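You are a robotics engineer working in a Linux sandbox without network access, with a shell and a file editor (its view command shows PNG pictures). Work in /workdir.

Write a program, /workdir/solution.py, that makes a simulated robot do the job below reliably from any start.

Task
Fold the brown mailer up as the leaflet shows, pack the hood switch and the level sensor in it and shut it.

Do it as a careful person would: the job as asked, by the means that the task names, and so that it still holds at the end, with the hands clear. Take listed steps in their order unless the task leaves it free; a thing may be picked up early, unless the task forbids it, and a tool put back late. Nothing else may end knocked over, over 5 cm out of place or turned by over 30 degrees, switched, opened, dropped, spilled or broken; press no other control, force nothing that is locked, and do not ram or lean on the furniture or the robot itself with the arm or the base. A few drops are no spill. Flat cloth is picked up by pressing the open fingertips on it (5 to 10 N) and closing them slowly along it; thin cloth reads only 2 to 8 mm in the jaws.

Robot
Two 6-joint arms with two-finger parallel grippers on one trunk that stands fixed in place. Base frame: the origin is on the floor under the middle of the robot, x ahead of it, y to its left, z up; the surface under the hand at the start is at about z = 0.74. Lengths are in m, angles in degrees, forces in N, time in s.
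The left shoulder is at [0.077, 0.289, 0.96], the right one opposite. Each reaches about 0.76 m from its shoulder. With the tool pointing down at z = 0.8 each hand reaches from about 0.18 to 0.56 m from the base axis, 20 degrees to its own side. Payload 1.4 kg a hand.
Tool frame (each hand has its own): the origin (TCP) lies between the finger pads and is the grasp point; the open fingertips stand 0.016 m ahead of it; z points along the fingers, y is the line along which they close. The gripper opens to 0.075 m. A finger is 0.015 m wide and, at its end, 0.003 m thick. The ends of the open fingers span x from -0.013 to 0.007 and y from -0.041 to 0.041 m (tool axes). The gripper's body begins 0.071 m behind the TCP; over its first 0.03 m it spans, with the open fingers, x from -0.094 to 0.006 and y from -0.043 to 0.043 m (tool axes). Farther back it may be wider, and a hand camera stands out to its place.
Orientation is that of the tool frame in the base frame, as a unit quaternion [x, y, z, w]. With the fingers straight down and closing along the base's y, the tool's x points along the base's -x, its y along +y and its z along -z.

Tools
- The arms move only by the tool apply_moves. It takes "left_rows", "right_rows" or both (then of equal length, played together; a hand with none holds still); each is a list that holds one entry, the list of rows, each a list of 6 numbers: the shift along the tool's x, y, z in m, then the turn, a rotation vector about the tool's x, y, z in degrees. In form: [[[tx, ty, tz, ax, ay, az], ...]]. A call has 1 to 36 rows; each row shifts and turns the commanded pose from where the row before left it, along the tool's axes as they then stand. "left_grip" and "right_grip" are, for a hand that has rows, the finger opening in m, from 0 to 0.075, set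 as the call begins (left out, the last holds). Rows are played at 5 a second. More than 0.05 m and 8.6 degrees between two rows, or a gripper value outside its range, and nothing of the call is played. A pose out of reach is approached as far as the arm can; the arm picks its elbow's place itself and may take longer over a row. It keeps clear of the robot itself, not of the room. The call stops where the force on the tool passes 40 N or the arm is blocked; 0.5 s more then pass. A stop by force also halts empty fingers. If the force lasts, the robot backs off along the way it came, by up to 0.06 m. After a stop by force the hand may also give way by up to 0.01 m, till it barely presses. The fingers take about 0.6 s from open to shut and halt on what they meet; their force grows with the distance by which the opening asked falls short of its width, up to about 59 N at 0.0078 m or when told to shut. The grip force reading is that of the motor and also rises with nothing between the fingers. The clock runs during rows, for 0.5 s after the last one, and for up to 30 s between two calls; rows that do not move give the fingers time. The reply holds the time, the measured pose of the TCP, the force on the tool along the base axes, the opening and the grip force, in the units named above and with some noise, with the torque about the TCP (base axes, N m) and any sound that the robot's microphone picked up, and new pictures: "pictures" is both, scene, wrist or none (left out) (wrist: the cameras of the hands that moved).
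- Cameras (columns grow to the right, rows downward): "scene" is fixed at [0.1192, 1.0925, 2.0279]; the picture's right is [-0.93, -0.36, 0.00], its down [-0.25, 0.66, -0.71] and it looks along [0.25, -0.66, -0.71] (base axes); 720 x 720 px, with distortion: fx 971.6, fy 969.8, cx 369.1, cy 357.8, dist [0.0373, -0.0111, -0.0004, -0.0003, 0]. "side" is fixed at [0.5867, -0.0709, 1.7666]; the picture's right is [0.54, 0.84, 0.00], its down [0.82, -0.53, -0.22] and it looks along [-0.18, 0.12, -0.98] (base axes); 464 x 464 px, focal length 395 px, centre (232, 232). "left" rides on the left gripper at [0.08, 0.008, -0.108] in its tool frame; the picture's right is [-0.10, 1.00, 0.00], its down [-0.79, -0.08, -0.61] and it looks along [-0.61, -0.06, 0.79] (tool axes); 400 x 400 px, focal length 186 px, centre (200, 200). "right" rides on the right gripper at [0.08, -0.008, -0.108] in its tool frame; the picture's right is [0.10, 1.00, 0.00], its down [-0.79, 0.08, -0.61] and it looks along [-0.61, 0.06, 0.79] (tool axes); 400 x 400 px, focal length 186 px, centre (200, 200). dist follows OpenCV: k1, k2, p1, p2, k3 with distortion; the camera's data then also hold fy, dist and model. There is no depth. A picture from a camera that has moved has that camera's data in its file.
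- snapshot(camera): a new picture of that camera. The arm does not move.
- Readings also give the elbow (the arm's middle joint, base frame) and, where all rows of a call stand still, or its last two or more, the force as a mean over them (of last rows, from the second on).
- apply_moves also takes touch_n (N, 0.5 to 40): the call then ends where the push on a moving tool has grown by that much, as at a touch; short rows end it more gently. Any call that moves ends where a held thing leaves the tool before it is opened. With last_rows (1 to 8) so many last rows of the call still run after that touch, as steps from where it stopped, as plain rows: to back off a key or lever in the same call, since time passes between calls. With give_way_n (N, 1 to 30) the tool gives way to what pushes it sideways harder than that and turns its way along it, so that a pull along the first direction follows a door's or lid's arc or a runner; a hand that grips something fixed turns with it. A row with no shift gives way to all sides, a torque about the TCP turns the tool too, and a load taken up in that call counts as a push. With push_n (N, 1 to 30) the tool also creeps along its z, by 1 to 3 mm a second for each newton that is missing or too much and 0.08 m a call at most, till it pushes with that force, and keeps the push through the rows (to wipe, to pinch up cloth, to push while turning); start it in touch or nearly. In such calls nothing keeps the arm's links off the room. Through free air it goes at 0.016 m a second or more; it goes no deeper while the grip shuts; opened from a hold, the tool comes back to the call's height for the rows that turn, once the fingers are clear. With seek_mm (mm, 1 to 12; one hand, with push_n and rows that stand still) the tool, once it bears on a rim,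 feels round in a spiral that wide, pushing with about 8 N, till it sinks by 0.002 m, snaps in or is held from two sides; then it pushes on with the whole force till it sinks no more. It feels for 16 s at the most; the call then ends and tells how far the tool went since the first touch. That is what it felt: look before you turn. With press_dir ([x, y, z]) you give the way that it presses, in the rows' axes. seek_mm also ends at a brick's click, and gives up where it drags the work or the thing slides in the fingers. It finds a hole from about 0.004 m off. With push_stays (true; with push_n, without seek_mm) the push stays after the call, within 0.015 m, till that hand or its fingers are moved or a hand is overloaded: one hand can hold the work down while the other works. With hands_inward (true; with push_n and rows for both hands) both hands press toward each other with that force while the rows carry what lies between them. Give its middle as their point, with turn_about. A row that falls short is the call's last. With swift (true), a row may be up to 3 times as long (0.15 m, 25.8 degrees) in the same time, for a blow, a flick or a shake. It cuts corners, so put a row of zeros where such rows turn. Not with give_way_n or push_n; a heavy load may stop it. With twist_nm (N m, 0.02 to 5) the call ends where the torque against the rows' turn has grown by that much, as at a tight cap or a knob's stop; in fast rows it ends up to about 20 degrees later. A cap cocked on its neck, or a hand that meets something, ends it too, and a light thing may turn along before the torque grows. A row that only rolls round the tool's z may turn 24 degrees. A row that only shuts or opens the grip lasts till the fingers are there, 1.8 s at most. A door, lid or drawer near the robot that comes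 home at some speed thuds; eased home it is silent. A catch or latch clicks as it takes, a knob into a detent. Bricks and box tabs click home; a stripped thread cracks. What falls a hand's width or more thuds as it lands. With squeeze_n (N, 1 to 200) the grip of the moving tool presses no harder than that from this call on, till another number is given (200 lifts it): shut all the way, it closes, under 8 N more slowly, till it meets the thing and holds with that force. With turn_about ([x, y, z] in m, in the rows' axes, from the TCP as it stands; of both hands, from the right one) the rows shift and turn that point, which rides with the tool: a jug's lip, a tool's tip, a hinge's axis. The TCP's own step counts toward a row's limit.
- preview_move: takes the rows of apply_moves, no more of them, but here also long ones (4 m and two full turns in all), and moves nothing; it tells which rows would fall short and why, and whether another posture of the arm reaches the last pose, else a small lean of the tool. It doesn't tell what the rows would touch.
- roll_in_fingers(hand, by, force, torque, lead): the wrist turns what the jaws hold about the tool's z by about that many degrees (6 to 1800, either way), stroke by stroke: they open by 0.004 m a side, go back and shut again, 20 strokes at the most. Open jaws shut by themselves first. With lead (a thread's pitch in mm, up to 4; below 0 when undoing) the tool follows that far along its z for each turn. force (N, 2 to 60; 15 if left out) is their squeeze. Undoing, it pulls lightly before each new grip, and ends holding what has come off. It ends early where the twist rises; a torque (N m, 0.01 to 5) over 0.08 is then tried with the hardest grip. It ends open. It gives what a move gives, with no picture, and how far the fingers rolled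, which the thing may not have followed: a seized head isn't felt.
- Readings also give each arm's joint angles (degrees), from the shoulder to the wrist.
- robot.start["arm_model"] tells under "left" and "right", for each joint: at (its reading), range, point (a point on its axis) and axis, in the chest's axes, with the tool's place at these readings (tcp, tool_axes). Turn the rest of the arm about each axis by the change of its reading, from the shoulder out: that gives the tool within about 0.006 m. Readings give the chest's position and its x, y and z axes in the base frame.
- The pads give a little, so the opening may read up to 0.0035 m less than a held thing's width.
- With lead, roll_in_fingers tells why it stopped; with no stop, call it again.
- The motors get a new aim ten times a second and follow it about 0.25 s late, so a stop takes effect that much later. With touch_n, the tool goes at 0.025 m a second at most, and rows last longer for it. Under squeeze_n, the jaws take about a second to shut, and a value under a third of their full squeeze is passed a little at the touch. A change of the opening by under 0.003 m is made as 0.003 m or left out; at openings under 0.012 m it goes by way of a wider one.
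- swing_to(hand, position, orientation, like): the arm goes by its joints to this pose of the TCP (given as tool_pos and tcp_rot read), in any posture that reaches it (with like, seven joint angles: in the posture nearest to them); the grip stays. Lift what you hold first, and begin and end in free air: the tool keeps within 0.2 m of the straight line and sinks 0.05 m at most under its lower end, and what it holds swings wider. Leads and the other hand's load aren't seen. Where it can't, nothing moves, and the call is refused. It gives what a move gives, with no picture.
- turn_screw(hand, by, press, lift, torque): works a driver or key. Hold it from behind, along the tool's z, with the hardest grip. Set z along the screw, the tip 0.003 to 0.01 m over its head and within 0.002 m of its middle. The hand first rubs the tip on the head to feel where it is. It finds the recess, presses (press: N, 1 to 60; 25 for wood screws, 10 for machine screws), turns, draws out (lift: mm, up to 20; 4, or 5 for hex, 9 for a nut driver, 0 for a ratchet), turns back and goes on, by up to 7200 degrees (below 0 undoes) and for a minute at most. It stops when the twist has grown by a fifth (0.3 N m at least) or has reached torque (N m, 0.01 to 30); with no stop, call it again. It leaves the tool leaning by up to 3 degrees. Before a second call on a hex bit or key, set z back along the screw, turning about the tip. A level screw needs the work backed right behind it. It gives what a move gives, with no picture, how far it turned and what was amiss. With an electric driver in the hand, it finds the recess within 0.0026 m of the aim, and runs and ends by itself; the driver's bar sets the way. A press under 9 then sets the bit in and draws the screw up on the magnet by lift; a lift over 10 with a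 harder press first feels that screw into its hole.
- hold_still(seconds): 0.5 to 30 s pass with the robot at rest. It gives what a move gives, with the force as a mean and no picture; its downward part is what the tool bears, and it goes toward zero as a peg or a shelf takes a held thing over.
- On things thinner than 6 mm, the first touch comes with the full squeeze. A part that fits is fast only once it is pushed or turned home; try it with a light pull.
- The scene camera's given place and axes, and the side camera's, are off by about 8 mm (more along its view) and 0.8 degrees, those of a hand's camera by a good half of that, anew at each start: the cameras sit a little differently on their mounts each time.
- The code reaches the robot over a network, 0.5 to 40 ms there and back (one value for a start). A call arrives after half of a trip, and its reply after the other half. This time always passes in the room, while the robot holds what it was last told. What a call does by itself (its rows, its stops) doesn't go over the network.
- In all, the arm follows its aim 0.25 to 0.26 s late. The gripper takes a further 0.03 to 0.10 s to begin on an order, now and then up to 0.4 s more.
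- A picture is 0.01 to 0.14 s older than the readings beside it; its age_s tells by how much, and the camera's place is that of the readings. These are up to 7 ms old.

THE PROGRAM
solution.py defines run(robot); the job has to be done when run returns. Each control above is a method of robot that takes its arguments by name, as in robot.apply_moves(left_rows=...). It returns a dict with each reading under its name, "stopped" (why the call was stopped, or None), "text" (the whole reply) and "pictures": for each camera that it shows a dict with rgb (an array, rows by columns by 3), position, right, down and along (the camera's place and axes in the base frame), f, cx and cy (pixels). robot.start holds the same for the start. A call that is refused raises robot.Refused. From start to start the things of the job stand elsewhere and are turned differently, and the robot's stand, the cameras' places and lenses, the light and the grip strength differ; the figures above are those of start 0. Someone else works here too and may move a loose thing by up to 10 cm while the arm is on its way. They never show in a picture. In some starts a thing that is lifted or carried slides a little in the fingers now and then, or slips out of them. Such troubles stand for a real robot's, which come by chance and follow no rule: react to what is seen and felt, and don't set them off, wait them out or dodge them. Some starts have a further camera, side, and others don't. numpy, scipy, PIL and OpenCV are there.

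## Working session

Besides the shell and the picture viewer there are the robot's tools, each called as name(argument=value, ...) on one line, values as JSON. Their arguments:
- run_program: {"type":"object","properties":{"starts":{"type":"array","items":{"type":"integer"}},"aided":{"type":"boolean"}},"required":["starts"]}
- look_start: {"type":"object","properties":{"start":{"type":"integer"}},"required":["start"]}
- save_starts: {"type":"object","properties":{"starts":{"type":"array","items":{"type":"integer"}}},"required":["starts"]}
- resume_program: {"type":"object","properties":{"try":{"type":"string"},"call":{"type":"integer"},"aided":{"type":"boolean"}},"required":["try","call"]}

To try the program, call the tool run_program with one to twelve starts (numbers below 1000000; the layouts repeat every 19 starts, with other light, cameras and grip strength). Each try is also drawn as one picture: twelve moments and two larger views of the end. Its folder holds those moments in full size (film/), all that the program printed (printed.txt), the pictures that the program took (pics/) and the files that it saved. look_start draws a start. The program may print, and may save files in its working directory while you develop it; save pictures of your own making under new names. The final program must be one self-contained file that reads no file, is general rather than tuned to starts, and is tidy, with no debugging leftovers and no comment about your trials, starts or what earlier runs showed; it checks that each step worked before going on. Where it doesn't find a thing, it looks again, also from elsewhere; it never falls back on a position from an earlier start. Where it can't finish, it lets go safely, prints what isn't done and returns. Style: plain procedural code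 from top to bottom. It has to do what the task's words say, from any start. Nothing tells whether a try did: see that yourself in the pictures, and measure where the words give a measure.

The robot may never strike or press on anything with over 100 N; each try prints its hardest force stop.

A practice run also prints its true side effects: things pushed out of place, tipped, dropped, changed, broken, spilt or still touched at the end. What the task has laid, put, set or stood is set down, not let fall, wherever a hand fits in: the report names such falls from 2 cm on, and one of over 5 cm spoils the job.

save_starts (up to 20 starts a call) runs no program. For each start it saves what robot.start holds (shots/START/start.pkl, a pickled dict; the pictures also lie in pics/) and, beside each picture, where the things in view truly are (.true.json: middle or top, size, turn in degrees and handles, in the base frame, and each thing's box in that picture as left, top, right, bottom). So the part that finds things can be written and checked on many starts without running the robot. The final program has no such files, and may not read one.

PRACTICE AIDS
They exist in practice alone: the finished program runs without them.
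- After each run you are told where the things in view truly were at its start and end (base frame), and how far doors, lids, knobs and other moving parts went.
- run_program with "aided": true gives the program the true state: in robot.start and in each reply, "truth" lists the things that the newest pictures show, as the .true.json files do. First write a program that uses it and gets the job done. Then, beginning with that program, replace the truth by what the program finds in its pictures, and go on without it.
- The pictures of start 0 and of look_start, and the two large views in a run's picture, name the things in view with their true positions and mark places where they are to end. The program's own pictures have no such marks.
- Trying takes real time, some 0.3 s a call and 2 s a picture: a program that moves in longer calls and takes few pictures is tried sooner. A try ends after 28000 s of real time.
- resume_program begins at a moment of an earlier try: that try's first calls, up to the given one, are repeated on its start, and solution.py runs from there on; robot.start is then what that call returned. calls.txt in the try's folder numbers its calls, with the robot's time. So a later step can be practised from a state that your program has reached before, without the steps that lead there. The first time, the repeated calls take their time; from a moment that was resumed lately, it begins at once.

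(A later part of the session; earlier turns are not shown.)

```bash
cd /workdir; cat src/00_maths.py src/10_arm.py src/20_model.py src/50_work.py
```

```text
"""Folds the brown mailer, packs the hood switch and the level sensor in it and shuts it.

Lengths are in m and angles in degrees; only joint angles and rotation vectors are in radians.
The mailer's frame lies on the table under the middle of its base, x toward the lid, y to its left.
"""
from types import SimpleNamespace

import cv2
import numpy as np
from scipy.linalg import block_diag
from scipy.spatial.transform import Rotation

X, Y, Z = np.eye(3)
HANDS = ('left', 'right')
SIDE = {'left': 1, 'right': -1}
OTHER = {'left': 'right', 'right': 'left'}
TABLE = 0.74
DOWN = np.diag([-1.0, 1.0, -1.0])
TIP = np.array([0.003, 0, 0.016])

S = SimpleNamespace()


class Trouble(Exception):
    """A step has gone wrong."""


# ---------------------------------------------------------------- poses

def pose(p=(0, 0, 0), R=np.eye(3)):
    T = np.zeros(np.shape(R)[:-2] + (4, 4))
    T[..., :3, :3], T[..., :3, 3], T[..., 3, 3] = R, p, 1
    return T


def inv(T):
    return pose(-T[:3, :3].T @ T[:3, 3], T[:3, :3].T)


def tf(T, points):
    return np.asarray(points) @ T[:3, :3].T + T[:3, 3]


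def unit(v):
    return v / (np.linalg.norm(v, axis=-1, keepdims=True) + 1e-12)


def cs(a):
    return np.array([np.cos(np.radians(a)), np.sin(np.radians(a))])


def turn(axis, a):
    """Rotation about a unit axis; an array of angles gives an array of rotations."""
    K = np.cross(np.eye(3), axis)
    c, s = cs(a)[..., None, None]
    return np.eye(3) + s * K + (1 - c) * K @ K


def from_vector(w):
    return Rotation.from_rotvec(w).as_matrix()


def about(p, axis, a):
    R = turn(axis, a)
    return pose(p - R @ p, R)


def gap(A, B):
    """Shift and rotation vector that lead from B to A."""
    return np.r_[A[:3, 3] - B[:3, 3], Rotation.from_matrix(A[:3, :3] @ B[:3, :3].T).as_rotvec()]


def moved(T, e):
    return pose(T[:3, 3] + e[:3], from_vector(e[3:]) @ T[:3, :3])


def between(A, B, step=0.048, angle=8.4, least=1):
    """Poses from A (left out) to B, no farther apart than the step and the angle."""
    e = gap(B, A)
    n = int(np.ceil(max(np.linalg.norm(e[:3]) / step, np.degrees(np.linalg.norm(e[3:])) / angle, least, 1)))
    return [moved(A, e * k / n) for k in range(1, n + 1)]


def on_table(x, y, yaw):
    return pose(np.stack([x, y, TABLE + 0 * x], -1), turn(Z, yaw))


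def spot_of(T):
    return np.r_[T[:2, 3], np.degrees(np.arctan2(T[1, 0], T[0, 0]))]


def lean(*parts):
    """Direction of a tool that leans from upright toward each (direction, angle)."""
    return unit(-Z - sum(d * np.tan(np.radians(a)) for d, a in parts))


def facing(z, y, camera):
    """Tool axes: fingers along z, closing along y, the hand's camera toward that side."""
    y = unit(y) * np.sign(np.cross(y, z) @ camera)
    return np.c_[np.cross(y, unit(z)), y, unit(z)]


def tool_at(p, R, tip=TIP):
    return pose(p - R @ tip, R)


def finger(R, toward, width, x=0.004):
    """Tip of the finger that lies toward that direction, in the tool's axes."""
    return np.array([x, np.sign(R[:, 1] @ toward) * width / 2, TIP[2]])
# ---------------------------------------------------------------- arms

# The left arm with its joints at STRAIGHT; the right arm is its mirror image.
STRAIGHT = np.radians([0, 0, 90, 0, 90, 0])
LINKS = np.array([[0.06, 0.3, 0.96], [0.02, 0, 0], [0, 0, 0.264], [0.245, 0, 0.06], [0.074, 0, 0], [0, 0, 0]])
AXES = (-Z, Y, Y, Y, Z, -X)
WRIST = np.array([-0.044, 0, -0.1663])
LIMITS = np.radians([[-148, -88, 28, -88, 2, -118], [173, 118, 175, 88, 178, 118]])
STIFFNESS = np.array([80, 80, 80, 10, 10, 10.0])
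BACKLASH = np.radians([0.19, 0.09, 0.02, 0.07, 0.13, 0.09])
USUAL_ERRORS = np.array([0.3, 0.12, 0.15, 2.5, 1.2, 2.3, 1.2, 3, 0.8, 0.2, 0.2, 0.05, 0.6, 0.6, 0.6, 0.5, 0.5, 0.5])
PARK = {hand: pose([0.3, SIDE[hand] * 0.36, 0.97], DOWN) for hand in HANDS}


def mirrored(hand, T):
    m = np.array([1, SIDE[hand], 1, 1])
    return T * m * m[:, None]


def links(hand, q):
    """Frames of the six joints and of the tool."""
    frames = [np.eye(4)]
    for i in range(6):
        frames.append(frames[-1] @ pose(LINKS[i], turn(AXES[i], np.degrees(q[..., i] - STRAIGHT[i]))))
    frames.append(frames[-1] @ pose(R=turn(Y, 90)) @ pose(-WRIST))
    return [mirrored(hand, T) for T in frames[1:]]


def fk(hand, q):
    return links(hand, q)[-1]


def jacobian(hand, q):
    frames = links(hand, q)
    axes = np.array([T[:3, :3] @ (a * [SIDE[hand], 1, SIDE[hand]]) for T, a in zip(frames, AXES)])
    arms = np.array([frames[-1][:3, 3] - T[:3, 3] for T in frames[:-1]])
    return np.c_[np.cross(axes, arms), axes].T


def ik(hand, T):
    """Joint angles for one pose or many; out of reach, the elbow is given as overstretched."""
    T = mirrored(hand, T)
    w = T[..., :3, 3] + T[..., :3, :3] @ WRIST - LINKS[0]
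    bearing = np.arctan2(w[..., 1], w[..., 0])
    R = turn(Z, -np.degrees(bearing)) @ T[..., :3, :3]
    pitch = np.arctan2(-R[..., 2, 2], R[..., 0, 2])
    under = -np.sin(pitch)[..., None] * R[..., 0, :] - np.cos(pitch)[..., None] * R[..., 2, :]
    out = np.hypot(w[..., 0], w[..., 1]) - LINKS[1, 0] - LINKS[4, 0] * np.cos(pitch)
    up = w[..., 2] + LINKS[4, 0] * np.sin(pitch)
    far, upper, lower = np.hypot(out, up), LINKS[2, 2], np.linalg.norm(LINKS[3])
    rise = np.arccos(np.clip((upper ** 2 + far ** 2 - lower ** 2) / (2 * upper * far), -1, 1))
    fall = np.arccos(np.clip((lower ** 2 + far ** 2 - upper ** 2) / (2 * lower * far), -1, 1))
    shoulder = np.arctan2(out, up) - rise
    elbow = np.arctan2(LINKS[3, 2], LINKS[3, 0]) + rise + fall - 10 * np.maximum(far - upper - lower, 0)
    return np.stack([-bearing, shoulder, elbow, pitch - shoulder - elbow + np.pi / 2,
                     np.arccos(np.clip(-R[..., 1, 2], -1, 1)), np.arctan2(under[..., 1], under[..., 0])], -1)


def spare(q):
    """Degrees that are left to the nearest joint stop."""
    return np.degrees(np.minimum(q - LIMITS[0], LIMITS[1] - q).min(-1))


def burdens(q):
    """A measure of the torque that the arm's own weight puts on each joint."""
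    frames = links('left', q)
    elbow, wrist, palm = frames[2][:3, 3], frames[3][:3, 3], tf(frames[-1], [-0.04, 0, -0.1])

    def lever(j, p):
        return np.cross(p - frames[j][:3, 3], frames[j][:3, :3] @ AXES[j])[2]

    return np.array([0, 0.9 * lever(1, elbow) + 0.8 * lever(1, wrist) + 1.2 * lever(1, palm),
                     0.8 * lever(2, wrist) + 1.2 * lever(2, palm), 4 * lever(3, palm), 4 * lever(4, palm), 0])


def friction(q):
    """How far each joint trails its aim: the half width and the middle of its dead band."""
    burden = burdens(q)
    width = abs(burden) * [0, 1.25, 1, 1, 1, 0] + [0.44, 0.5, 0.6, 1.15, 1.03, 0.95]
    return np.radians(width), np.radians([0, -0.1 - 0.15 * burden[1], -0.18, 0, 0, 0])


def sag(q):
    return np.radians(burdens(q) * [0, 0.54, 0, 1.5, 1.4, 0])


def true_pose(hand, q):
    """Where the tool really is when its motors read q."""
    return S.stand[hand] @ fk(hand, q + S.offset[hand] + sag(q))


def reading_for(hand, T):
    """The motor angles, sag aside, that put the tool at one pose or many."""
    return ik(hand, inv(S.stand[hand]) @ T) - S.offset[hand]


def adjust(hand, errors):
    """Sets an arm's calibration from its errors, counted in their usual sizes.

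    The readings make up for an offset of the wrist's pitch by a fixed shift.
    """
    offset, shift, tilt, seat, aim = np.split(errors * USUAL_ERRORS, [6, 9, 12, 15])
    side = np.array([1, SIDE[hand], 1])
    shift = (shift + offset[3] * np.array([4.2, -0.4, -0.65]) + [-1, 1.8, -0.4]) * side / 1000
    tilt = from_vector(np.radians(tilt + [-0.13 * SIDE[hand], -1, 0]))
    S.errors[hand] = errors
    S.offset[hand] = np.radians(offset + [0, 0.5, -0.1, 0, 0, 0])
    S.stand[hand] = tool_at(LINKS[0] * side + shift, tilt, LINKS[0] * side)
    S.mount[hand] = tool_at(TIP + seat / 1000, from_vector(np.radians(aim))) @ S.seat[hand]


def read_pose(reply, hand):
    return pose(reply[hand + '_tool_pos'], Rotation.from_quat(reply[hand + '_tcp_rot']).as_matrix())


def camera_pose(picture):
    axes = np.c_[picture['right'], picture['down'], picture['along']]
    return pose(picture['position'], Rotation.from_matrix(axes).as_matrix())


def take(reply):
    S.reply = reply
    S.clicks += 'click' in str(reply.get('heard'))
    for hand in HANDS:
        S.read[hand] = ik(hand, read_pose(reply, hand))
        S.lag[hand] = ik(hand, S.command[hand]) - S.read[hand]
        width, middle = friction(S.read[hand])
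        S.slack[hand] = -BACKLASH * np.clip((S.lag[hand] - middle) / width, -1, 1)


def begin(robot):
    S.robot, S.clicks, S.holds = robot, 0, dict.fromkeys(HANDS)
    S.read, S.lag, S.slack, S.errors, S.offset, S.stand, S.mount = ({} for _ in range(7))
    S.command = {hand: read_pose(robot.start, hand) for hand in HANDS}
    S.load = {hand: np.zeros(6) for hand in HANDS}
    S.seat = {hand: inv(S.command[hand]) @ camera_pose(robot.start['pictures'][hand]) for hand in HANDS}
    for hand in HANDS:
        adjust(hand, 0 * USUAL_ERRORS)
    take(robot.start)


def joints(hand):
    return S.read[hand] + S.slack[hand]


def tool(hand):
    return true_pose(hand, joints(hand))


def opening(hand):
    return S.reply[hand + '_gripper_width']


def row(A, B):
    e = gap(inv(A) @ B, np.eye(4))
    return np.r_[e[:3], np.degrees(e[3:])].tolist()


def play(plan, **options):
    """Commands these poses, one a row. A stop drops the commands of both hands, so they are given anew."""
    stops = 0
    while any(plan.values()):
        n = max(map(len, plan.values()))
        whole = {hand: plan.get(hand) or [S.command[hand]] for hand in HANDS}
        whole = {hand: way + way[-1:] * (n - len(way)) for hand, way in whole.items()}
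        rows = {hand + '_rows': [list(map(row, [S.command[hand]] + whole[hand], whole[hand][:36]))] for hand in plan}
        reply = S.robot.apply_moves(**rows, **options)
        stopped, short = reply['stopped'], 'out of reach' in reply['text']
        for hand in HANDS if stopped else plan:
            S.command[hand] = read_pose(reply, hand) if stopped or short else whole[hand][:36][-1]
        take(reply)
        stops += bool(stopped)
        if short or stops > 5 or (stopped and 'left the tool' not in stopped):
            S.load = {hand: np.zeros(6) for hand in HANDS}
            raise Trouble(stopped or 'a pose was out of reach')
        if stopped:
            done = min(int(stopped.split('row ')[1].split()[0]), n) - 1 if 'row ' in stopped else 0
            plan = {hand: between(S.command[hand], way[done]) + way[done + 1:] for hand, way in whole.items()}
        else:
            plan = {hand: whole[hand][36:] for hand in plan}


def aims(hand, way, step, angle):
    """Commands that take the soft arm along the way, a list of poses or of (pose, wrench)."""
    q, bore = joints(hand), S.load[hand]
    width, middle = friction(q)
    heading = np.clip((S.lag[hand] - middle - jacobian(hand, q).T @ bore / STIFFNESS) / width, -1, 1)
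    here, commands = tool(hand), [S.command[hand]]
    for place in way:
        there, wrench = place if isinstance(place, tuple) else (place, np.zeros(6))
        poses = between(here, there, step, angle, np.linalg.norm(wrench - bore) / 3)
        for i, T in enumerate(poses):
            wanted = reading_for(hand, T)
            change = wanted - sag(wanted) - q
            q = q + change
            if spare(q) < -12 or abs(change).max() > 1:
                raise Trouble('the %s hand cannot reach a pose' % hand)
            heading += np.clip(abs(change) / 0.002, 0, 1) * (np.sign(change) - heading)
            width, middle = friction(q)
            strain = jacobian(hand, q).T @ (bore + (wrench - bore) * (i + 1) / len(poses)) / STIFFNESS
            aim = q + middle + (width + BACKLASH) * heading + strain
            commands += between(commands[-1], fk(hand, np.clip(aim, *LIMITS)))
        here, bore = there, wrench
    S.load[hand] = bore
    return commands[1:]


def move(ways, step=0.04, angle=8, rest=0, width=None, squeeze=None):
    """Moves the hands along their ways; rest is the number of still rows at the end."""
    plan = {hand: aims(hand, way, step, angle) for hand, way in ways.items()}
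    options = {} if width is None else {hand + '_grip': width for hand in plan}
    if squeeze:
        options['squeeze_n'] = squeeze
    play({hand: commands + commands[-1:] * rest for hand, commands in plan.items()}, **options)


def park(hand):
    if np.linalg.norm(gap(tool(hand), PARK[hand])[:3]) > 0.03:
        move({hand: [PARK[hand]]})


def grip(hand, width=0, rows=2, squeeze=200):
    play({hand: [S.command[hand]] * rows}, squeeze_n=squeeze, **{hand + '_grip': width})


def let_go(hand, width, rows=2):
    """Takes the load off the arm and opens the fingers where they stand."""
    T = fk(hand, S.read[hand] + friction(joints(hand))[1])
    S.load[hand] = np.zeros(6)
    play({hand: between(S.command[hand], T) + [T] * rows}, squeeze_n=200, **{hand + '_grip': min(width, 0.075)})


def wait(seconds):
    take(S.robot.hold_still(seconds=seconds))
# ---------------------------------------------------------------- the mailer and the hands as shapes

CARD = 0.0028
MID = CARD / 2


def both_sides(half):
    return half + [(u, -v) for u, v in half[::-1] if v]


# name: parent, direction away from the hinge, the hinge's place along it, outline in mm on the flat blank.
# The base has a hinge too: the mailer tips about its rear edge.
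PANELS = {
    'base': (None, -X, -0.05, both_sides([(-49, 88), (49, 88)])),
    'front': ('base', -X, 0.049, both_sides([(-93, 0), (-95, 6), (-99, 10), (-104.2, 11.3), (-104.2, 85), (-49, 85)])),
    'back': ('base', X, 0.049, both_sides([(49, 85), (104.2, 85)])),
    'lid': ('back', X, 0.1042, both_sides([(104.2, 77), (198, 77)])),
    'tuck': ('lid', X, 0.198, both_sides([(198, 73), (228, 72.7), (238, 69.7), (245, 62.5), (247.7, 52)])),
}
EAR = [(52.3, 85), (52.3, 127), (56, 130.3), (86.5, 130.3), (101, 105), (102.3, 85)]
for _side, _sign in SIDE.items():
    for _name, _parent, _hinge, _outline in (
            ('front ear', 'front', 0.085, [(-u, v) for u, v in EAR[::-1]]),
            ('back ear', 'back', 0.085, EAR),
            ('wing', 'lid', 0.077,
             [(107, 77), (110.5, 90), (118, 101.5), (130, 113), (147, 123.5), (176, 123.5), (191.5, 77)]),
            ('outer', 'base', 0.0882, [(-50.3, 88.2), (-50.3, 143.2), (50.3, 143.2), (50.3, 88.2)]),
            ('top', _side + ' outer', 0.1432, [(-46.2, 143.2), (-46.2, 150.2), (46.2, 150.2), (46.2, 143.2)]),
            ('inner', _side + ' top', 0.1502,
             [(-46, 150.2), (-43.5, 204), (-9, 204), (-8, 207), (8, 207), (9, 204), (43.5, 204), (46, 150.2)])):
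        PANELS[_side + ' ' + _name] = (_parent, _sign * Y, _hinge, [(u, _sign * v) for u, v in _outline[::_sign]])
NAMES = list(PANELS)
OUTLINES = {name: np.array([(u, v, 0) for u, v in panel[3]]) / 1000 + Z * MID for name, panel in PANELS.items()}
HINGES = {name: (away * place + Z * MID, np.cross(away, Z)) for name, (_, away, place, _) in PANELS.items()}


def panel(name, angles):
    """Where the panel of the flat blank has gone, in the mailer's frame."""
    if name is None:
        return np.eye(4)
    return panel(PANELS[name][0], angles) @ about(*HINGES[name], angles.get(name, 0))


def panel_at(name, a):
    return panel(name, {**S.angles, name: a})


def block(xs, ys, zs):
    return np.array([(x, y, z) for x in xs for y in ys for z in zs])


def hand_blocks(width):
    """Corners of the convex parts of a hand, in the tool's axes: fingers, body, wrist, camera and its stalk."""
    fingers = [np.vstack([block((back, 0.007), (s * width / 2, s * (width / 2 + thick)), (z,))
                          for z, back, thick in part])
               for s in (-1, 1) for part in (((0.016, -0.003, 0.003), (-0.026, -0.042, 0.012)),
                                             ((-0.026, -0.042, 0.012), (-0.05, -0.09, 0.028), (-0.071, -0.09, 0.028)))]
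    return fingers + [block((-0.094, 0.006), (-0.048, 0.048), (-0.06, -0.09)),
                      block((-0.08, -0.008), (-0.036, 0.036), (-0.09, -0.205)),
                      block((0.065, 0.1), (-0.022, 0.022), (-0.095, -0.128)),
                      block((-0.01, 0.07), (-0.012, 0.012), (-0.11, -0.135))]
# ---------------------------------------------------------------- moves in the mailer's frame

def grasp(p, z, y, camera, x=0.0):
    return tool_at(np.array(p), facing(z, y, camera), np.array([x, 0, TIP[2]]))


def poke(hand, p, bearing, forward, outward):
    """Shut fingers at p that lean toward the front wall and the hand's own side, the camera on that bearing."""
    z, camera = lean((-X, forward), (Y * SIDE[hand], outward)), np.r_[cs(bearing * SIDE[hand]), 0]
    return grasp(p, z, np.cross(z, camera), camera, TIP[0])


def push(G, force, point=None, torque=0):
    """The pose with a torque and a force that acts at that point, or else at the fingertips."""
    lever = (tf(G, TIP) if point is None else point) - G[:3, 3]
    return G, np.r_[force, np.cross(lever, force) + torque]


def in_room(place):
    G, wrench = place if isinstance(place, tuple) else (place, np.zeros(6))
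    return S.M @ G, (wrench.reshape(2, 3) @ S.M[:3, :3].T).ravel()


def travel(hand, *way, width=None):
    """Through free air."""
    move({hand: map(in_room, way)}, width=width, squeeze=None if width is None else 200)


def go(hand, *way, step=0.012, angle=6, rest=1, width=None, squeeze=None):
    """At the work."""
    move({hand: map(in_room, way)}, step, angle, rest, width, squeeze)


def local(hand):
    return inv(S.M) @ tool(hand)


def drawn_back(G, distance):
    return G @ pose(-Z * distance)


def stiffness(hand, tip):
    """The force for each m that this point of the tool is pushed aside."""
    J = jacobian(hand, joints(hand))
    J = S.M[:3, :3].T @ (J[:3] + np.cross(J[3:].T, tool(hand)[:3, :3] @ tip).T)
    return np.linalg.inv(J / STIFFNESS @ J.T)


def press(hand, G, width, force, point, high):
    travel(hand, pose(Z * (high + 0.04)) @ G, pose(Z * high) @ G, width=width)
    go(hand, pose(Z * 0.003) @ G)
    go(hand, *[push(pose(-Z * 0.001) @ G, -f * Z, point) for f in (2, force)], step=0.002)


def pinch(hand, what, rows=2):
    grip(hand, 0, rows)
    if opening(hand) > 0.005:
        grip(hand)
    if not 0.0012 < opening(hand) < 0.007:
        raise Trouble('the %s hand did not get hold of the %s' % (hand, what))
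```

```bash
cd /workdir; cat src/52_look.py src/53_hold.py src/55_plan.py src/60_walls.py; cat dev/m1.py dev/hooks.py
```

```text
# ---------------------------------------------------------------- looking

def watch_pose(hand):
    return poke(hand, [-0.02, SIDE[hand] * 0.17, 0.16], 100, 5, 35)


def views_of(*free):
    """Pictures of both hands, the free ones from beside the mailer."""
    if free:
        move({hand: [S.M @ watch_pose(hand)] for hand in free}, rest=2, width=0.075, squeeze=200)
    return [develop(snap(hand)) for hand in HANDS]


def look(*free, changed=()):
    views = views_of(*free)
    return fit(views, dict.fromkeys(changed, 10), (16, 11, 8, 5, 3, 3))


def aimed(hand, x, y, z, inward, forward):
    return pose([x, SIDE[hand] * y, z], turn(Z, -SIDE[hand] * inward) @ turn(Y, -forward) @ DOWN)


def tour(stations):
    """Pictures of both hands from each pair of poses."""
    views = []
    for poses in stations:
        move({hand: [T] for hand, T in zip(HANDS, poses)}, rest=2, width=0.075, squeeze=200)
        views += [snap(hand) for hand in HANDS]
    return views


def survey():
    """Finds the blank, the table and the leaflet, and learns how the arms and their cameras are off."""
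    S.brown, S.angles, views = {}, dict.fromkeys(NAMES, 0.0), []
    for stations in (((0.26, 0.2, 0.98, 0, 0), (0.32, 0.16, 1.04, 0, 25), (0.31, 0.36, 1.0, -20, 18)),
                     ((0.33, 0.3, 1.0, 40, 10), (0.4, 0.2, 1.02, 20, 25))):
        views = learn_brown(views + tour([[aimed(hand, *station) for hand in HANDS] for station in stations]))
        for hand in HANDS:
            adjust(hand, 0 * USUAL_ERRORS)
            seat_camera(hand, [develop(view) for view in views if view.camera == hand])
        S.M = on_table(0.36, 0.0, 0)
        S.M = find_mailer([develop(view) for view in views[:4] + views[6:]], (0.2, 0.3, 70))[0]
        share = calibrate(views, (45, 35, 25, 18, 12, 8, 5, 3))
        S.table = find_table([develop(view) for view in views])
        S.leaflet, plain = find_leaflet(views)
        if share > 0.7 and plain > 1.5:
            return views
    raise Trouble('the mailer and its leaflet were not found')


def calibrate_close():
    """Calibrates again in postures like those of the work."""
    stations = [[S.M @ poke(hand, [u, SIDE[hand] * v, z], *angles) for hand in HANDS] for u, v, z, *angles in (
        (0.02, 0.16, 0.11, 110, 0, 10), (0, 0.17, 0.14, 90, 0, 38), (-0.04, 0.14, 0.1, 135, 28, 38),
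        (-0.06, 0.13, 0.13, 180, 28, 5), (-0.02, 0.12, 0.11, 210, 10, 35))]
    views = tour([poses for poses in stations if min(map(ease, HANDS, poses)) > 3])
    if calibrate(views, (20, 12, 8, 5, 3, 3)) < 0.7:
        raise Trouble('the flat mailer does not show clearly')
# ---------------------------------------------------------------- holding the mailer

def over_lid(hand, outward):
    """Tool axes on the flat blank that point from the tuck flap to the base and close across the card."""
    return facing(-X - Y * SIDE[hand] * np.tan(np.radians(outward)), Z, Y * SIDE[hand])


def lid_grasp(hand, a, outward=64):
    G = tool_at(np.array([0.124, SIDE[hand] * 0.066, MID]), over_lid(hand, outward), TIP * Z)
    return panel('back', {'back': a}) @ G


def beside_lid(hand, a):
    return pose([0, SIDE[hand] * 0.07, 0.015]) @ lid_grasp(hand, a, 54)


def front_grasp(hand, a):
    out = Y * SIDE[hand]
    return panel('front', {'front': a}) @ grasp(-X * 0.08 + out * 0.04 + Z * MID, X - out, Z, out)


def side_grasp(hand):
    return grasp([-0.025, SIDE[hand] * 0.0847, 0.043], lean((-X, 48)), Y, -X, TIP[0])


def holding(hand):
    return [(hand, lid_grasp(hand, 88)), (hand, beside_lid(hand, 88))]


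def lid_borne(hand, force, a):
    """The hand on the lid sets the back wall to that angle and bears the mailer down."""
    return push(lid_grasp(hand, a), -force * (Z + X / 9), np.array([0.049, SIDE[hand] * 0.035, 0.067]))


def side_borne(hand, force):
    return push(side_grasp(hand), -force * Z, np.array([-0.015, SIDE[hand] * 0.055, 0]))


def hold_lid(hand):
    travel(hand, beside_lid(hand, S.angles['back']), width=0.06)
    S.holds[hand] = 'lid'
    go(hand, lid_grasp(hand, S.angles['back']), step=0.015)
    pinch(hand, 'lid', 3)


def hold_front(hand):
    G = front_grasp(hand, S.angles['front'])
    travel(hand, pose([0, SIDE[hand] * 0.08, 0.06]) @ G, pose(Z * 0.04) @ G, width=0.04)
    S.holds[hand] = 'front'
    go(hand, G)
    pinch(hand, 'front wall')
    go(hand, push(front_grasp(hand, 93), -12 * Z, np.array([-0.049, SIDE[hand] * 0.03, 0]), Y * 0.22), angle=3)


def hold_side(hand):
    G = side_grasp(hand)
    travel(hand, pose([0, SIDE[hand] * 0.05, 0.06]) @ G, pose(Z * 0.04) @ G, width=0.034)
    S.holds[hand] = 'side'
    go(hand, G)
    grip(hand, 0, 3, 30)
    if not 0.006 < opening(hand) < 0.014:
        raise Trouble('the %s hand did not get hold of the side wall' % hand)


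def release(hand):
    """Lets go of the mailer and draws the hand clear of it."""
    held, S.holds[hand] = S.holds[hand], None
    if held is None:
        return
    go(hand, local(hand), rest=0)
    let_go(hand, 0.05 if held == 'lid' else 0.026)
    if held == 'lid':
        go(hand, beside_lid(hand, S.angles['back']), step=0.025, rest=0)
    else:
        go(hand, *[pose([-0.008, SIDE[hand] * v, z]) @ local(hand) for v, z in ((0, 0.038), (0.12, 0.06))],
           step=0.025, rest=0)
# ---------------------------------------------------------------- where the work is done

FLOOR = block((-0.049, 0.049), (-0.088, 0.088), (0,))


def shelf_room(points):
    """How far points keep from the shelf on the robot's trunk."""
    return np.maximum(points[..., 0] - 0.165, points[..., 2] - 0.86)


def ease(hand, T):
    """How freely the hand takes each pose, in degrees to the joints' stops and mm to what stands about."""
    corners = np.vstack(hand_blocks(0.03)) @ np.swapaxes(T[..., :3, :3], -1, -2) + T[..., None, :3, 3]
    room = np.minimum(shelf_room(corners) - 0.005, leaflet_room(corners))
    return np.minimum(spare(reading_for(hand, T)), room.min(-1) * 1000)


def corners_of(angles):
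    return np.vstack([tf(panel(name, angles), OUTLINES[name]) for name in NAMES])


def softest(scores):
    return -3 * np.logaddexp.reduce(-np.array(scores) / 3)


def best_place(work):
    """Where the mailer best stands for this (hand, pose) list, how good that is, and how good its present place."""
    corners, here = corners_of(S.angles), spot_of(S.M)

    def score(tries):
        return softest(
            [ease(hand, on_table(*tries.T) @ G) for hand, G in work]
            + [leaflet_room(placed(here + part * (tries - here), corners)).min(1) * 1000 + 22 - 14 * part
               for part in (0.3, 0.65, 1)]
            + [table_room(placed(tries, FLOOR)).min(1) * 1000 + 12, 26 - np.linalg.norm((tries - [0.39, 0, 0]) * [60, 50, 0.25], axis=1)])

    best, good = search(score, (0.38, 0, 0), (0.14, 0.17, 45), 2000)
    return on_table(*best), good, score(here[None])[0]


def drag(target):
    """Slides the flat blank under the fingertips of both hands."""
    def spot(hand, M, u, z):
        return tool_at(tf(M, [u, 0.108 * SIDE[hand], CARD + z]), turn(Z, -60 * SIDE[hand]) @ turn(Y, -15) @ DOWN)

    start, end = S.M, moved(S.M, 1.1 * gap(target, S.M))
    u = max((0, 0.075, 0.15),
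            key=lambda u: min([12] + [ease(hand, spot(hand, M, u, 0)) for hand in HANDS for M in (start, end)]))
    move({hand: [spot(hand, start, u, z) for z in (0.09, 0.04)] for hand in HANDS}, width=0, squeeze=200)
    move({hand: [spot(hand, start, u, 0.003)] for hand in HANDS}, 0.012, rest=1)
    ways = {}
    for hand in HANDS:
        track = [spot(hand, M, u, -0.001) for M in [start] + between(start, end, 0.005, 3)]
        ways[hand] = [push(track[0], -f * Z) for f in (2, 4, 6, 8, 8)] + [
            push(B, 3.2 * unit((B - A)[:3, 3]) - 8 * Z) for A, B in zip(track, track[1:])]
    move(ways, rest=1)
    move({hand: [tool(hand), pose(Z * 0.05) @ tool(hand)] for hand in HANDS}, 0.03)
    S.M = target


def lay_out():
    """Brings the blank to where its back wall can be raised, and tells by which hand."""
    plans = {hand: best_place(back_work(hand)) for hand in HANDS}
    hand = max(HANDS, key=lambda hand: plans[hand][1] - 20 * np.linalg.norm(gap(plans[hand][0], S.M)[:3]))
    for _ in range(4):
        target, best, now = best_place(back_work(hand))
        if now > best - 2.5:
            break
        drag(target)
        look(*HANDS)
    return hand


def carry(hand, G, work):
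    """The hand that holds the mailer at G sets it where the work is best done."""
    target, best, now = best_place(work)
    if now < best - 2:
        move({hand: [pose(Z * 0.002) @ tool(hand), target @ pose(Z * 0.002) @ G, target @ G]}, 0.015, 4, 1)
        S.M = target
# ---------------------------------------------------------------- the back and the front wall

KEEP = 0.61


def tipped(a):
    return about(*HINGES['base'], a)


def ear_lifter(side, a):
    """One fingertip on the back wall and one beyond its ear, turned about the first; and that point."""
    out = Y * SIDE[side]
    p = X * 0.073 + out * 0.078 + Z * 0.002
    return about(p, np.cross(out, Z), a) @ grasp(p + out * 0.0285, lean((-X, 8)), out, -X, 0.004), p


def wall_lifter(hand, a):
    """One fingertip on the side wall and one behind the raised ear, turned about the back wall's hinge."""
    out = Y * SIDE[hand]
    hinge = HINGES['back'][0] + out * 0.0992
    return about(hinge, -Y, a - 1.5) @ grasp(hinge + [0.0275, 0, 0.0006], lean((out, 8)), X, out, 0.0048), hinge


def ear_grasp(hand, wall, a, ear):
    away, out, name = PANELS[wall][1], Y * SIDE[hand], '%s %s ear' % (hand, wall)
    G = grasp(away * 0.069 + out * 0.117 + Z * MID, -away - 1.11 * out, Z, out)
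    return panel(name, {wall: a, name: ear}) @ G


def ear_give(a):
    """The ear is bent outward as its wall goes over, which keeps the hand off the side wall."""
    return np.interp(a, [88, 120, 145, 153], [0, -12, -21, -32])


def back_work(hand):
    return ([(OTHER[hand], ear_lifter(hand, a)[0]) for a in (0, 36)]
            + [(hand, wall_lifter(hand, a)[0]) for a in (0, 48)] + holding(OTHER[hand])
            + [(hand, ear_grasp(hand, 'back', a, ear)) for a, ear in ((42, 18), (95, 0), (155, -30))])


def front_work(hand):
    return ([(OTHER[hand], tipped(a) @ lid_grasp(OTHER[hand], 85)) for a in (0, 30)]
            + [(hand, tipped(b) @ ear_grasp(hand, 'front', a - b, ear_give(a))) for a, b in ((48, 30), (70, 0), (155, 0))])


def lift_ear(side):
    """Catches the edge of the flat back ear with the far hand and bends it up a little."""
    hand, out = OTHER[side], Y * SIDE[side]
    G, p = ear_lifter(side, -2)

    def lifting(a):
        return push(ear_lifter(side, a)[0], -24 * Z - 5 * out, p, np.cross(out, Z) * np.clip(a / 100, 0, 0.1))

    press(hand, G, 0.057, 24, p, 0.02)
    go(hand, lifting(-2), rest=4, width=0.02, squeeze=11)
    go(hand, *map(lifting, np.linspace(3, 36, 8)), angle=1.8, rest=0)
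    let_go(hand, opening(hand) + 0.016)
    go(hand, pose(Z * 0.015 + out * 0.004) @ ear_lifter(side, 29)[0], pose(Z * 0.06) @ ear_lifter(side, 12)[0],
       step=0.025, rest=0)
    S.angles[side + ' back ear'] = 18


def lift_back(hand):
    """Levers the back wall through the first stiffness of its crease, by the rear edge of the raised ear."""
    G, hinge = wall_lifter(hand, 0)

    def lifting(a, torque):
        return push(wall_lifter(hand, a)[0], -10 * Z, hinge, -Y * torque)

    press(hand, G, 0.059, 4, hinge, 0.035)
    grip(hand, 0.02, 3, 25)
    go(hand, *[lifting(a, min(0.38, a * 0.032)) for a in range(0, 49, 6)], angle=3.1, rest=0)
    wait(4)
    go(hand, lifting(25, 0), angle=4)
    let_go(hand, 0.06)
    go(hand, drawn_back(local(hand), 0.05), step=0.025, rest=0)
    S.angles['back'] = 22


def pinch_ear(hand, wall, start, tilt, width):
    """Takes the ear by its faces, the hand turned as if the wall had risen to the start angle."""
    ear = S.angles['%s %s ear' % (hand, wall)]
    G = tipped(tilt) @ ear_grasp(hand, wall, start - tilt, ear)
    G[:3, 3] += ((tipped(tilt) @ ear_grasp(hand, wall, S.angles[wall], ear))[:3, 3] - G[:3, 3]) * (1 if tilt else 0.5)
    travel(hand, pose(Z * 0.04) @ drawn_back(G, 0.07), drawn_back(G, 0.045), width=width)
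    go(hand, G)
    pinch(hand, wall + ' ear')


def bend(hand, wall, start, top, tilt):
    """Bends the wall by its ear far past upright, since the card springs back, and eases it back again."""
    name, away = '%s %s ear' % (hand, wall), PANELS[wall][1]
    first, ear, rest = S.angles[wall], S.angles[name], KEEP * (top - 10)
    hinge, axis = HINGES[wall][0] + Y * SIDE[hand] * 0.085, HINGES[wall][1]

    def bent(a, ear, tilt, torque):
        down = 7 * min(1, torque / 0.3) * (1 - tilt / 45) + max(0, torque - 0.38) * 25
        return push(tipped(tilt) @ ear_grasp(hand, wall, a - tilt, ear), -down * Z, hinge, axis * torque)

    def need(a):
        return np.clip(0.03 * (a - first), 0, 0.38) + np.interp(a, [134, 146], [0, 0.2])

    def rising(a):
        return bent(a, ear_give(a) + np.interp(a, [start, max(100, start + 5)], [ear, 0]),
                    np.interp(a, [start, start + 22], [tilt, 0]), need(a))

    go(hand, *map(rising, np.linspace(start, top, 28)), step=0.025, rest=3)
    aim = top
    for _ in range(3):
        face = local(hand)[:3, 1] * ear_grasp(hand, wall, 0, 0)[2, 1]
        short = top - np.degrees(np.arctan2(-face @ away, face[2])) % 360
        if short < 1:
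            break
        aim += min(short, 5)
        go(hand, rising(aim), rest=3)
    wait(5)
    go(hand, *[bent(a, min(-8, ear_give(a)), 0, need(top) * (a - rest) / (top - rest))
               for a in np.linspace(top, rest, 9)[1:]], step=0.025, angle=8)
    let_go(hand, 0.028)
    go(hand, drawn_back(local(hand), 0.04), pose(Z * 0.03) @ drawn_back(local(hand), 0.08), step=0.025, rest=0)
    S.angles.update({wall: rest, name: -5, 'base': 0})


def raise_back(hand):
    ear = hand + ' back ear'
    park(hand)
    lift_ear(hand)
    travel(OTHER[hand], watch_pose(OTHER[hand]))
    look(*HANDS, changed=[ear])
    if S.angles[ear] < 8:
        raise Trouble('ear')
    lift_back(hand)
    look(hand, changed=['back', ear])
    if S.angles['back'] < 12:
        raise Trouble('back')
    pinch_ear(hand, 'back', 42, 0, 0.034)
    bend(hand, 'back', 42, 151, 0)
    S.angles[hand + ' wing'] = -18
    look(hand, changed=['back', ear, hand + ' wing'])


def raise_front(hand):
    holder = OTHER[hand]
    hold_lid(holder)
    back = S.angles['back']
    carry(holder, lid_grasp(holder, back), front_work(hand))
    go(holder, lid_borne(holder, 8, back + 2))
    look(hand)

    def tipping(a):
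        return push(tipped(a) @ lid_grasp(holder, back), -3 * Z, X * 0.049)

    go(holder, *map(tipping, (0, 10, 20, 30)), step=0.025, angle=5)
    S.angles['base'] = 30
    look(changed=['base'])
    pinch_ear(hand, 'front', 48, S.angles['base'], 0.05)
    go(holder, tipping(20), tipping(10), lid_borne(holder, 14, back + 2), step=0.025)
    bend(hand, 'front', 48, 151, S.angles['base'])
    look(hand, changed=['front', hand + ' front ear'])
def show(tag,share=0):
    if D.dry: return
    M,A=truth_state();e=spot_of(inv(M)@S.M);n=max(t['n'] for t in D.truth.values())
    print('#%d %.0fs %s'%(D.n,S.reply['time_s'],tag),'%.2f'%share,'[%.0f %.0f %.0f]'%tuple(spot_of(M)*[1000,1000,1]),'e[%.0f %.0f %.1f]'%(e[0]*1000,e[1]*1000,e[2]),
      *['%s=%.0f/%.0f'%(short(k),A[k],S.angles[k]) for k in NAMES if k in A and (abs(A[k]-D.last.get(k,0))>2.5 or abs(A[k]-S.angles[k])>4)]);D.last=A
D.last={}
def look(*free,changed=()):
    views=views_of(*free)
    if D.dry: return 1
    D.log.append(([v.n for v in views],free,changed));pickle.dump(D.log,open('looks.pkl','wb'))
    M,A=truth_state();S.M=M;S.angles.update({k:a for k,a in A.items() if k=='base' or D.truth[TRUE[k]]['n']>=D.n-1});keep=dict(S.angles)
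    share=fit(views,{},(8,5,3,3));show(','.join(map(short,changed)),share);S.angles=keep
    if np.linalg.norm(gap(S.M,M)[:3])>.006: S.M=M
    return share
def st_survey():
    if D.dry:
        vars(S).update({k:v for k,v in pickle.load(open('/tmp/S%d.pkl'%(D.start%19+19),'rb')).items() if k in('table','leaflet','M','angles','brown')});S.brown=dict(left=.5,right=.5)
        S.part={k:on_table(*np.array(D.truth[k]['centre'][:2]),D.truth[k]['yaw']) for k in PARTS};return
    views=survey();show('survey')
    S.part={name:max((spot_part(name,v) for v in views),key=lambda f:f[0])[1] for name in PARTS}
def st_aside():
    for name in PARTS: set_aside(name);print(name,spot_of(S.part[name]).round(3),D.truth[name]['centre'],D.truth[name]['yaw'])
def st_lay(): S.hand=lay_out();calibrate_close();show('cal '+S.hand)
def st_back(): raise_back(S.hand)
def st_front(): raise_front(S.hand)
def swap():
    release(OTHER[S.hand]);S.hand=OTHER[S.hand];look(S.hand,changed=['back']);hold_lid(OTHER[S.hand])
def st_ears1(): fold_ears(S.hand);swap()
def st_ears2(): fold_ears(S.hand)
def st_side1(): fold_side(S.hand,True);swap()
def st_side2():
    o=OTHER[S.hand];carry(o,lid_grasp(o,89),side_work(S.hand));go(o,lid_borne(o,12,89));look(S.hand);fold_side(S.hand,False);release(o);look(o)
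def st_pack():
    for name in PARTS: pack(name);print(name,(tf(inv(S.M),D.truth[name]['centre'])*1000).round())
def st_tuck():
    h=S.hand;o=OTHER[h];look(*HANDS);hold_lid(o);carry(o,lid_grasp(o,89),flap_work(h,'tuck')+flap_work(h,h+' wing')+holding(o)+[(h,pose(Z*.04-X*.02)@side_grasp(h))]);go(o,lid_borne(o,12,91));look(h)
    crack(h,'tuck');look(h,changed=['tuck']);fold_tuck(h);look(h,changed=['tuck'])
def st_wing1():
    h=S.hand;w=h+' wing';crack(h,w);look(h,changed=[w]);fold_wing(h);look(h,changed=[w]);release(OTHER[h]);S.hand=OTHER[h];look(S.hand)
def st_wing2():
    h=S.hand;o=OTHER[h];w=h+' wing';hold_side(o);carry(o,side_grasp(o),flap_work(h,w)+shut_work(h)+[(o,pose(Z*.04-X*.02)@side_grasp(o))]);go(o,side_borne(o,12));look(h)
    crack(h,w);look(h,changed=[w]);fold_wing(h);look(h,changed=[w])
def st_shut():
    h=S.hand;o=OTHER[h];go(o,side_borne(o,8));shut_lid(h);look(*HANDS,changed=['lid','tuck']);wait(5);look(changed=['lid'])
STAGES='survey aside lay back front ears1 ears2 side1 side2 pack tuck wing1 wing2 shut'.split()
FROM=None;TRACE=()
import sys
_play=play
def play(plan,**options):
    f=sys._getframe(1);names=[]
    while f: names.append(f.f_code.co_name);f=f.f_back
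    try: _play(plan,**options)
    finally:
        if set(names)&set(TRACE) and not D.dry:
            h=list(plan)[0];snap(h);M,A=truth_state();G=inv(M)@tool(h);w=opening(h)
            print('  #%d'%D.n,h[0],*[str((tf(G,[.004,s*w/2,.016])*1000).round().astype(int).tolist()).replace(',','') for s in(-1,1)][:2 if w>.012 else 1],'w%.1f/%.0f'%(w*1000,S.reply[h+'_gripper_force']),'F',*np.round(S.reply[h+'_contact_force']@M[:3,:3]).astype(int),S.reply.get('heard') or '',
              *['%s=%.0f'%(short(k),A[k]) for k in NAMES if k in A and abs(A[k]-D.last.get(k,0))>1.5]);D.last.update({k:A[k] for k in A if abs(A[k]-D.last.get(k,0))>1.5})
def run(robot):
    todo=STAGES
    if FROM: restore(robot,FROM+'.pkl');todo=STAGES[STAGES.index(FROM.split('/')[-1]):]
    else: begin(Proxy(robot))
    try:
        for st in todo: checkpoint(st);D.stage=st;globals()['st_'+st]()
    except Trouble as e: print('TROUBLE',D.stage,e)
# ================================================================ development hooks
import pickle,os,time
D=SimpleNamespace(n=0,truth={},views=0,log=[],dry=False)
TRUE={'front':'front wall','back':'back wall','lid':'lid','tuck':'tuck flap'}
CENTRE={'base':(0,0),'front':(-76.3,0),'back':(76.7,0),'lid':(151.4,0),'tuck':(222.8,0)}
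for _h,_s in SIDE.items():
    TRUE.update({_h+' front ear':_h+' front ear',_h+' back ear':_h+' back ear',_h+' wing':_h+' lid wing',_h+' outer':_h+' outer wall',_h+' top':_h+' wall top',_h+' inner':_h+' inner wall'})
    CENTRE.update({_h+' front ear':(-75,106.1*_s),_h+' back ear':(75,106.1*_s),_h+' outer':(0,116*_s),_h+' top':(0,146.8*_s),_h+' inner':(0,176.8*_s),_h+' wing':(151.8,96.6*_s)})
def learn(r):
    if 'truth' in r and r['truth']: D.truth.update({t['name'].replace('brown mailer ',''):dict(t,n=D.n) for t in r['truth']})
class Proxy:
    def __init__(s,robot): s._r=robot;s.start=robot.start;s.Refused=robot.Refused;learn(robot.start)
    def __getattr__(s,k):
        f=getattr(s._r,k)
        def call(**kw):
            try: r=f(**kw)
            finally: D.n+=1
            learn(r)
            if r.get('stopped') and 'left the tool' not in r['stopped']: print('#%d STOP'%D.n,r['stopped'][:110])
            return r
        return call
def short(k): return ''.join(w[0] for w in k.split()) if ' ' in k else {'front':'F','back':'B'}.get(k,k)
def truth_state(truth=None):
    truth=truth or D.truth;n=max(t['n'] for k,t in truth.items() if k in TRUE.values());A={k:truth[v]['now'] for k,v in TRUE.items() if v in truth};P=[];Q=[]
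    A['base']=truth['brown mailer'].get('tilt',0) if truth.get('brown mailer',{}).get('n')==n else 0
    for k,v in dict(TRUE,base='brown mailer').items():
        if v in truth and truth[v]['n']==n: P.append(tf(panel(k,A),np.r_[CENTRE[k],1.4]/1000)[:2]);Q.append(truth[v]['centre'][:2])
    P=np.array(P);Q=np.array(Q);p=P-P.mean(0);q=Q-Q.mean(0)
    a=np.degrees(np.arctan2((p[:,0]*q[:,1]-p[:,1]*q[:,0]).sum(),(p*q).sum()))
    return on_table(*(Q.mean(0)-turn(Z,a)[:2,:2]@P.mean(0)),a),A
_snap=snap
def snap(camera):
    v=_snap(camera)
    if not D.dry:
        os.makedirs('v',exist_ok=True);v.n=D.n
        d=dict(vars(v),truth=dict(D.truth),S={k:getattr(S,k,None) for k in('offset','mount','stand','seat','errors','M','angles','brown')});d['rgb']=cv2.imencode('.png',v.rgb)[1]
        pickle.dump(d,open('v/%04d.pkl'%D.n,'wb'))
    return v
def checkpoint(name):
    if D.dry: return
    os.makedirs('st',exist_ok=True);d={k:v for k,v in vars(S).items() if k!='robot'};d['reply']={k:v for k,v in S.reply.items() if k not in('pictures','truth')}
    pickle.dump((d,D.n,D.truth),open('st/%s.pkl'%name,'wb'))
def restore(robot,f):
    d,D.n,D.truth=pickle.load(open('/workdir/runs/'+f,'rb'));vars(S).update(d);S.robot=Proxy(robot)
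```

```bash
cd /workdir; grep -n "^def " my/steps.py; ls runs | tail -22
```

```text
4:def brief(): return ' '.join(t for t in angles().split(',t')[-1].split() if t.split('=')[0] not in S.__dict__.get('hide',()))
5:def note(*a):
10:def wait(t):
12:def expect(name,a):
14:def lift_ear(h,side,wall,top=36,force=24,squeeze=11):
25:def raise_wall(h,wall,top,t,squeeze=25,force=10):
38:def ear_grasp(h,wall,a,e,t=48,r=.020,v=.117):
41:def wall_angle(h,wall):
43:def resume(robot,f):
47:def sync_dry():
49:def tipped(b): return about(X*.05,Y*np.radians(b))
50:def ear_angle(a): return np.interp(a,[88,120,145,153],[0,-12,-21,-32])
51:def pinch_ear(h,wall,start,tilt=0,w=.034):
57:def bend(h,wall,top,start,tilt=0,force=7,hold=6):
77:def tip_back(h,tilt):
81:def hold(h,force=12,v=.05):
85:def borne(force): return load(S.held,-Z*force,tf(inv(S.held),[-.049,S.held[1,3]*.6,0]))
86:def bear(h,force): go(**{h:borne(force)},step=.01)
87:def fold_ear(h,wall,top=150,hold=2.5):
97:def carry(h,G,M):
99:def leave(h):
101:def item_grasp(h,p,across,t=0):
105:def shift_item(h,name,to):
112:def dry(run):
125:def resume(robot,f,n=None):
129:def ear_path(h,wall,A):
136:def fold_ear(h,wall,top=165,hold=2):
144:def lid_grasp(h,a):
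146:def hold_lid(h):
150:def lid_borne(h,force,a=90): G=lid_grasp(h,a);return load(G,-Z*force-X*force/12,tf(inv(G),[.049,SIDE[h]*.035,.075]))
151:def side_pose(h,v,z,out,back,w):
154:def side_arc(a): return np.array([.0882,MID])+.095*np.array(cs(a))
155:def top_arc(b): return np.array([.085,.057])+.04*np.array(cs(90+b))
156:def under_side(h):
159:def roll_side(h):
169:def top_arc(b): return np.array([.085,.057])+np.interp(b,[0,60,120,180],[.034,.030,.032,.040])*np.array(cs(90+b))
170:def side_arc(a): return np.array([.0882,MID])+.090*np.array(cs(a))
171:def roll_side(h):
181:def top_arc(b): return np.array([.085,.057])+np.interp(b,[0,60,90,120,150,180],[.034,.028,.028,.033,.042,.047])*np.array(cs(90+b))
182:def sounds(): return [l for l in S.r['text'].split('\n') if 'sound' in l or 'click' in l or 'hear' in l]
183:def roll_side(h):
193:def side_grasp(h): return side_pose(h,.0845,.018,0,38,0)[0]
194:def side_borne(h,force): G=side_grasp(h);return load(G,-Z*force,tf(inv(G),[0,SIDE[h]*.06,0]))
195:def flap_path(h,name,A):
201:def fold_flap(h,name,push,top=168,hold=2):
209:def seat(h,widths=((.016,.006),(.013,.004),(.0095,.004))):
212:def shut_lid(h):
219:def leave_side(h):
221:def flatten_top(h):
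234:def leave_lid(h,a=88):
236:def press_front(h,top=158,hold=5):
245:def lid_tipped(h,b,force=3): G=tipped(b)@lid_grasp(h,S.A['back']-2);return load(G,-Z*force,tf(inv(G),[.049,0,0]))
246:def nip_ear(h,hold=2):
262:def ear_path(h,wall,A):
269:def roll_side(h):
283:def wrap_side(h):
289:def roll_side(h):
304:def pack(h,name,v,width):
314:def front_grasp(h): out=Y*SIDE[h];return panel('front',{'front':89})@grasp(-X*.080+out*.04+Z*MID,X-out*np.tan(np.radians(45)),Z,out)
315:def front_borne(h,f): G=front_grasp(h);return load(G,-Z*f,tf(inv(G),[-.03,SIDE[h]*.03,0]))
316:def hold_front(h):
321:def leave_front(h):
323:def flap_pose(h,name,A):
331:def wrap_flap(h,name,f,hold=1,last=.008):
348:def lid_borne(h,force,a=90): G=lid_grasp(h,a);return load(G,-Z*force-X*force/7,tf(inv(G),[.049,SIDE[h]*.035,.06]))
349:def wrap_flap(h,name,f,hold=1,last=.008):
366:def ridge_pose(h,a,w,tuck=106,up=0):
369:def shut_lid(h):
386:def ridge_pose(h,a,deep=.005):
389:def shut_lid(h):
400:def ridge_grasp(h,a,w,deep=.024,lag=0):
403:def shut_lid(h):
420:def shut_lid(h):
435:def crack(h,name,top=55):
445:def wrap_flap(h,name,f,hold=1,last=.008):
460:def see(h): snap(h);sync()
461:def side_grasp(h): return grasp([-.025,SIDE[h]*.0847,.043],lean((-X,48)),Y,-X,END)
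462:def side_borne(h,f): G=side_grasp(h);return load(G,-Z*f,tf(inv(G),[-.015,SIDE[h]*.055,0]))
463:def hold_side(h,f=8):
468:def leave_side_hold(h):
470:def shut_lid(h):
070_start13
071_start13
072_start13
073_start13
074_start13
075_start13
076_start19
076_start20
076_start21
076_start22
076_start23
076_start24
076_start25
076_start26
076_start27
076_start28
077_start13
077_start17
077_start19
078_start19
079_start19
080_start19
```

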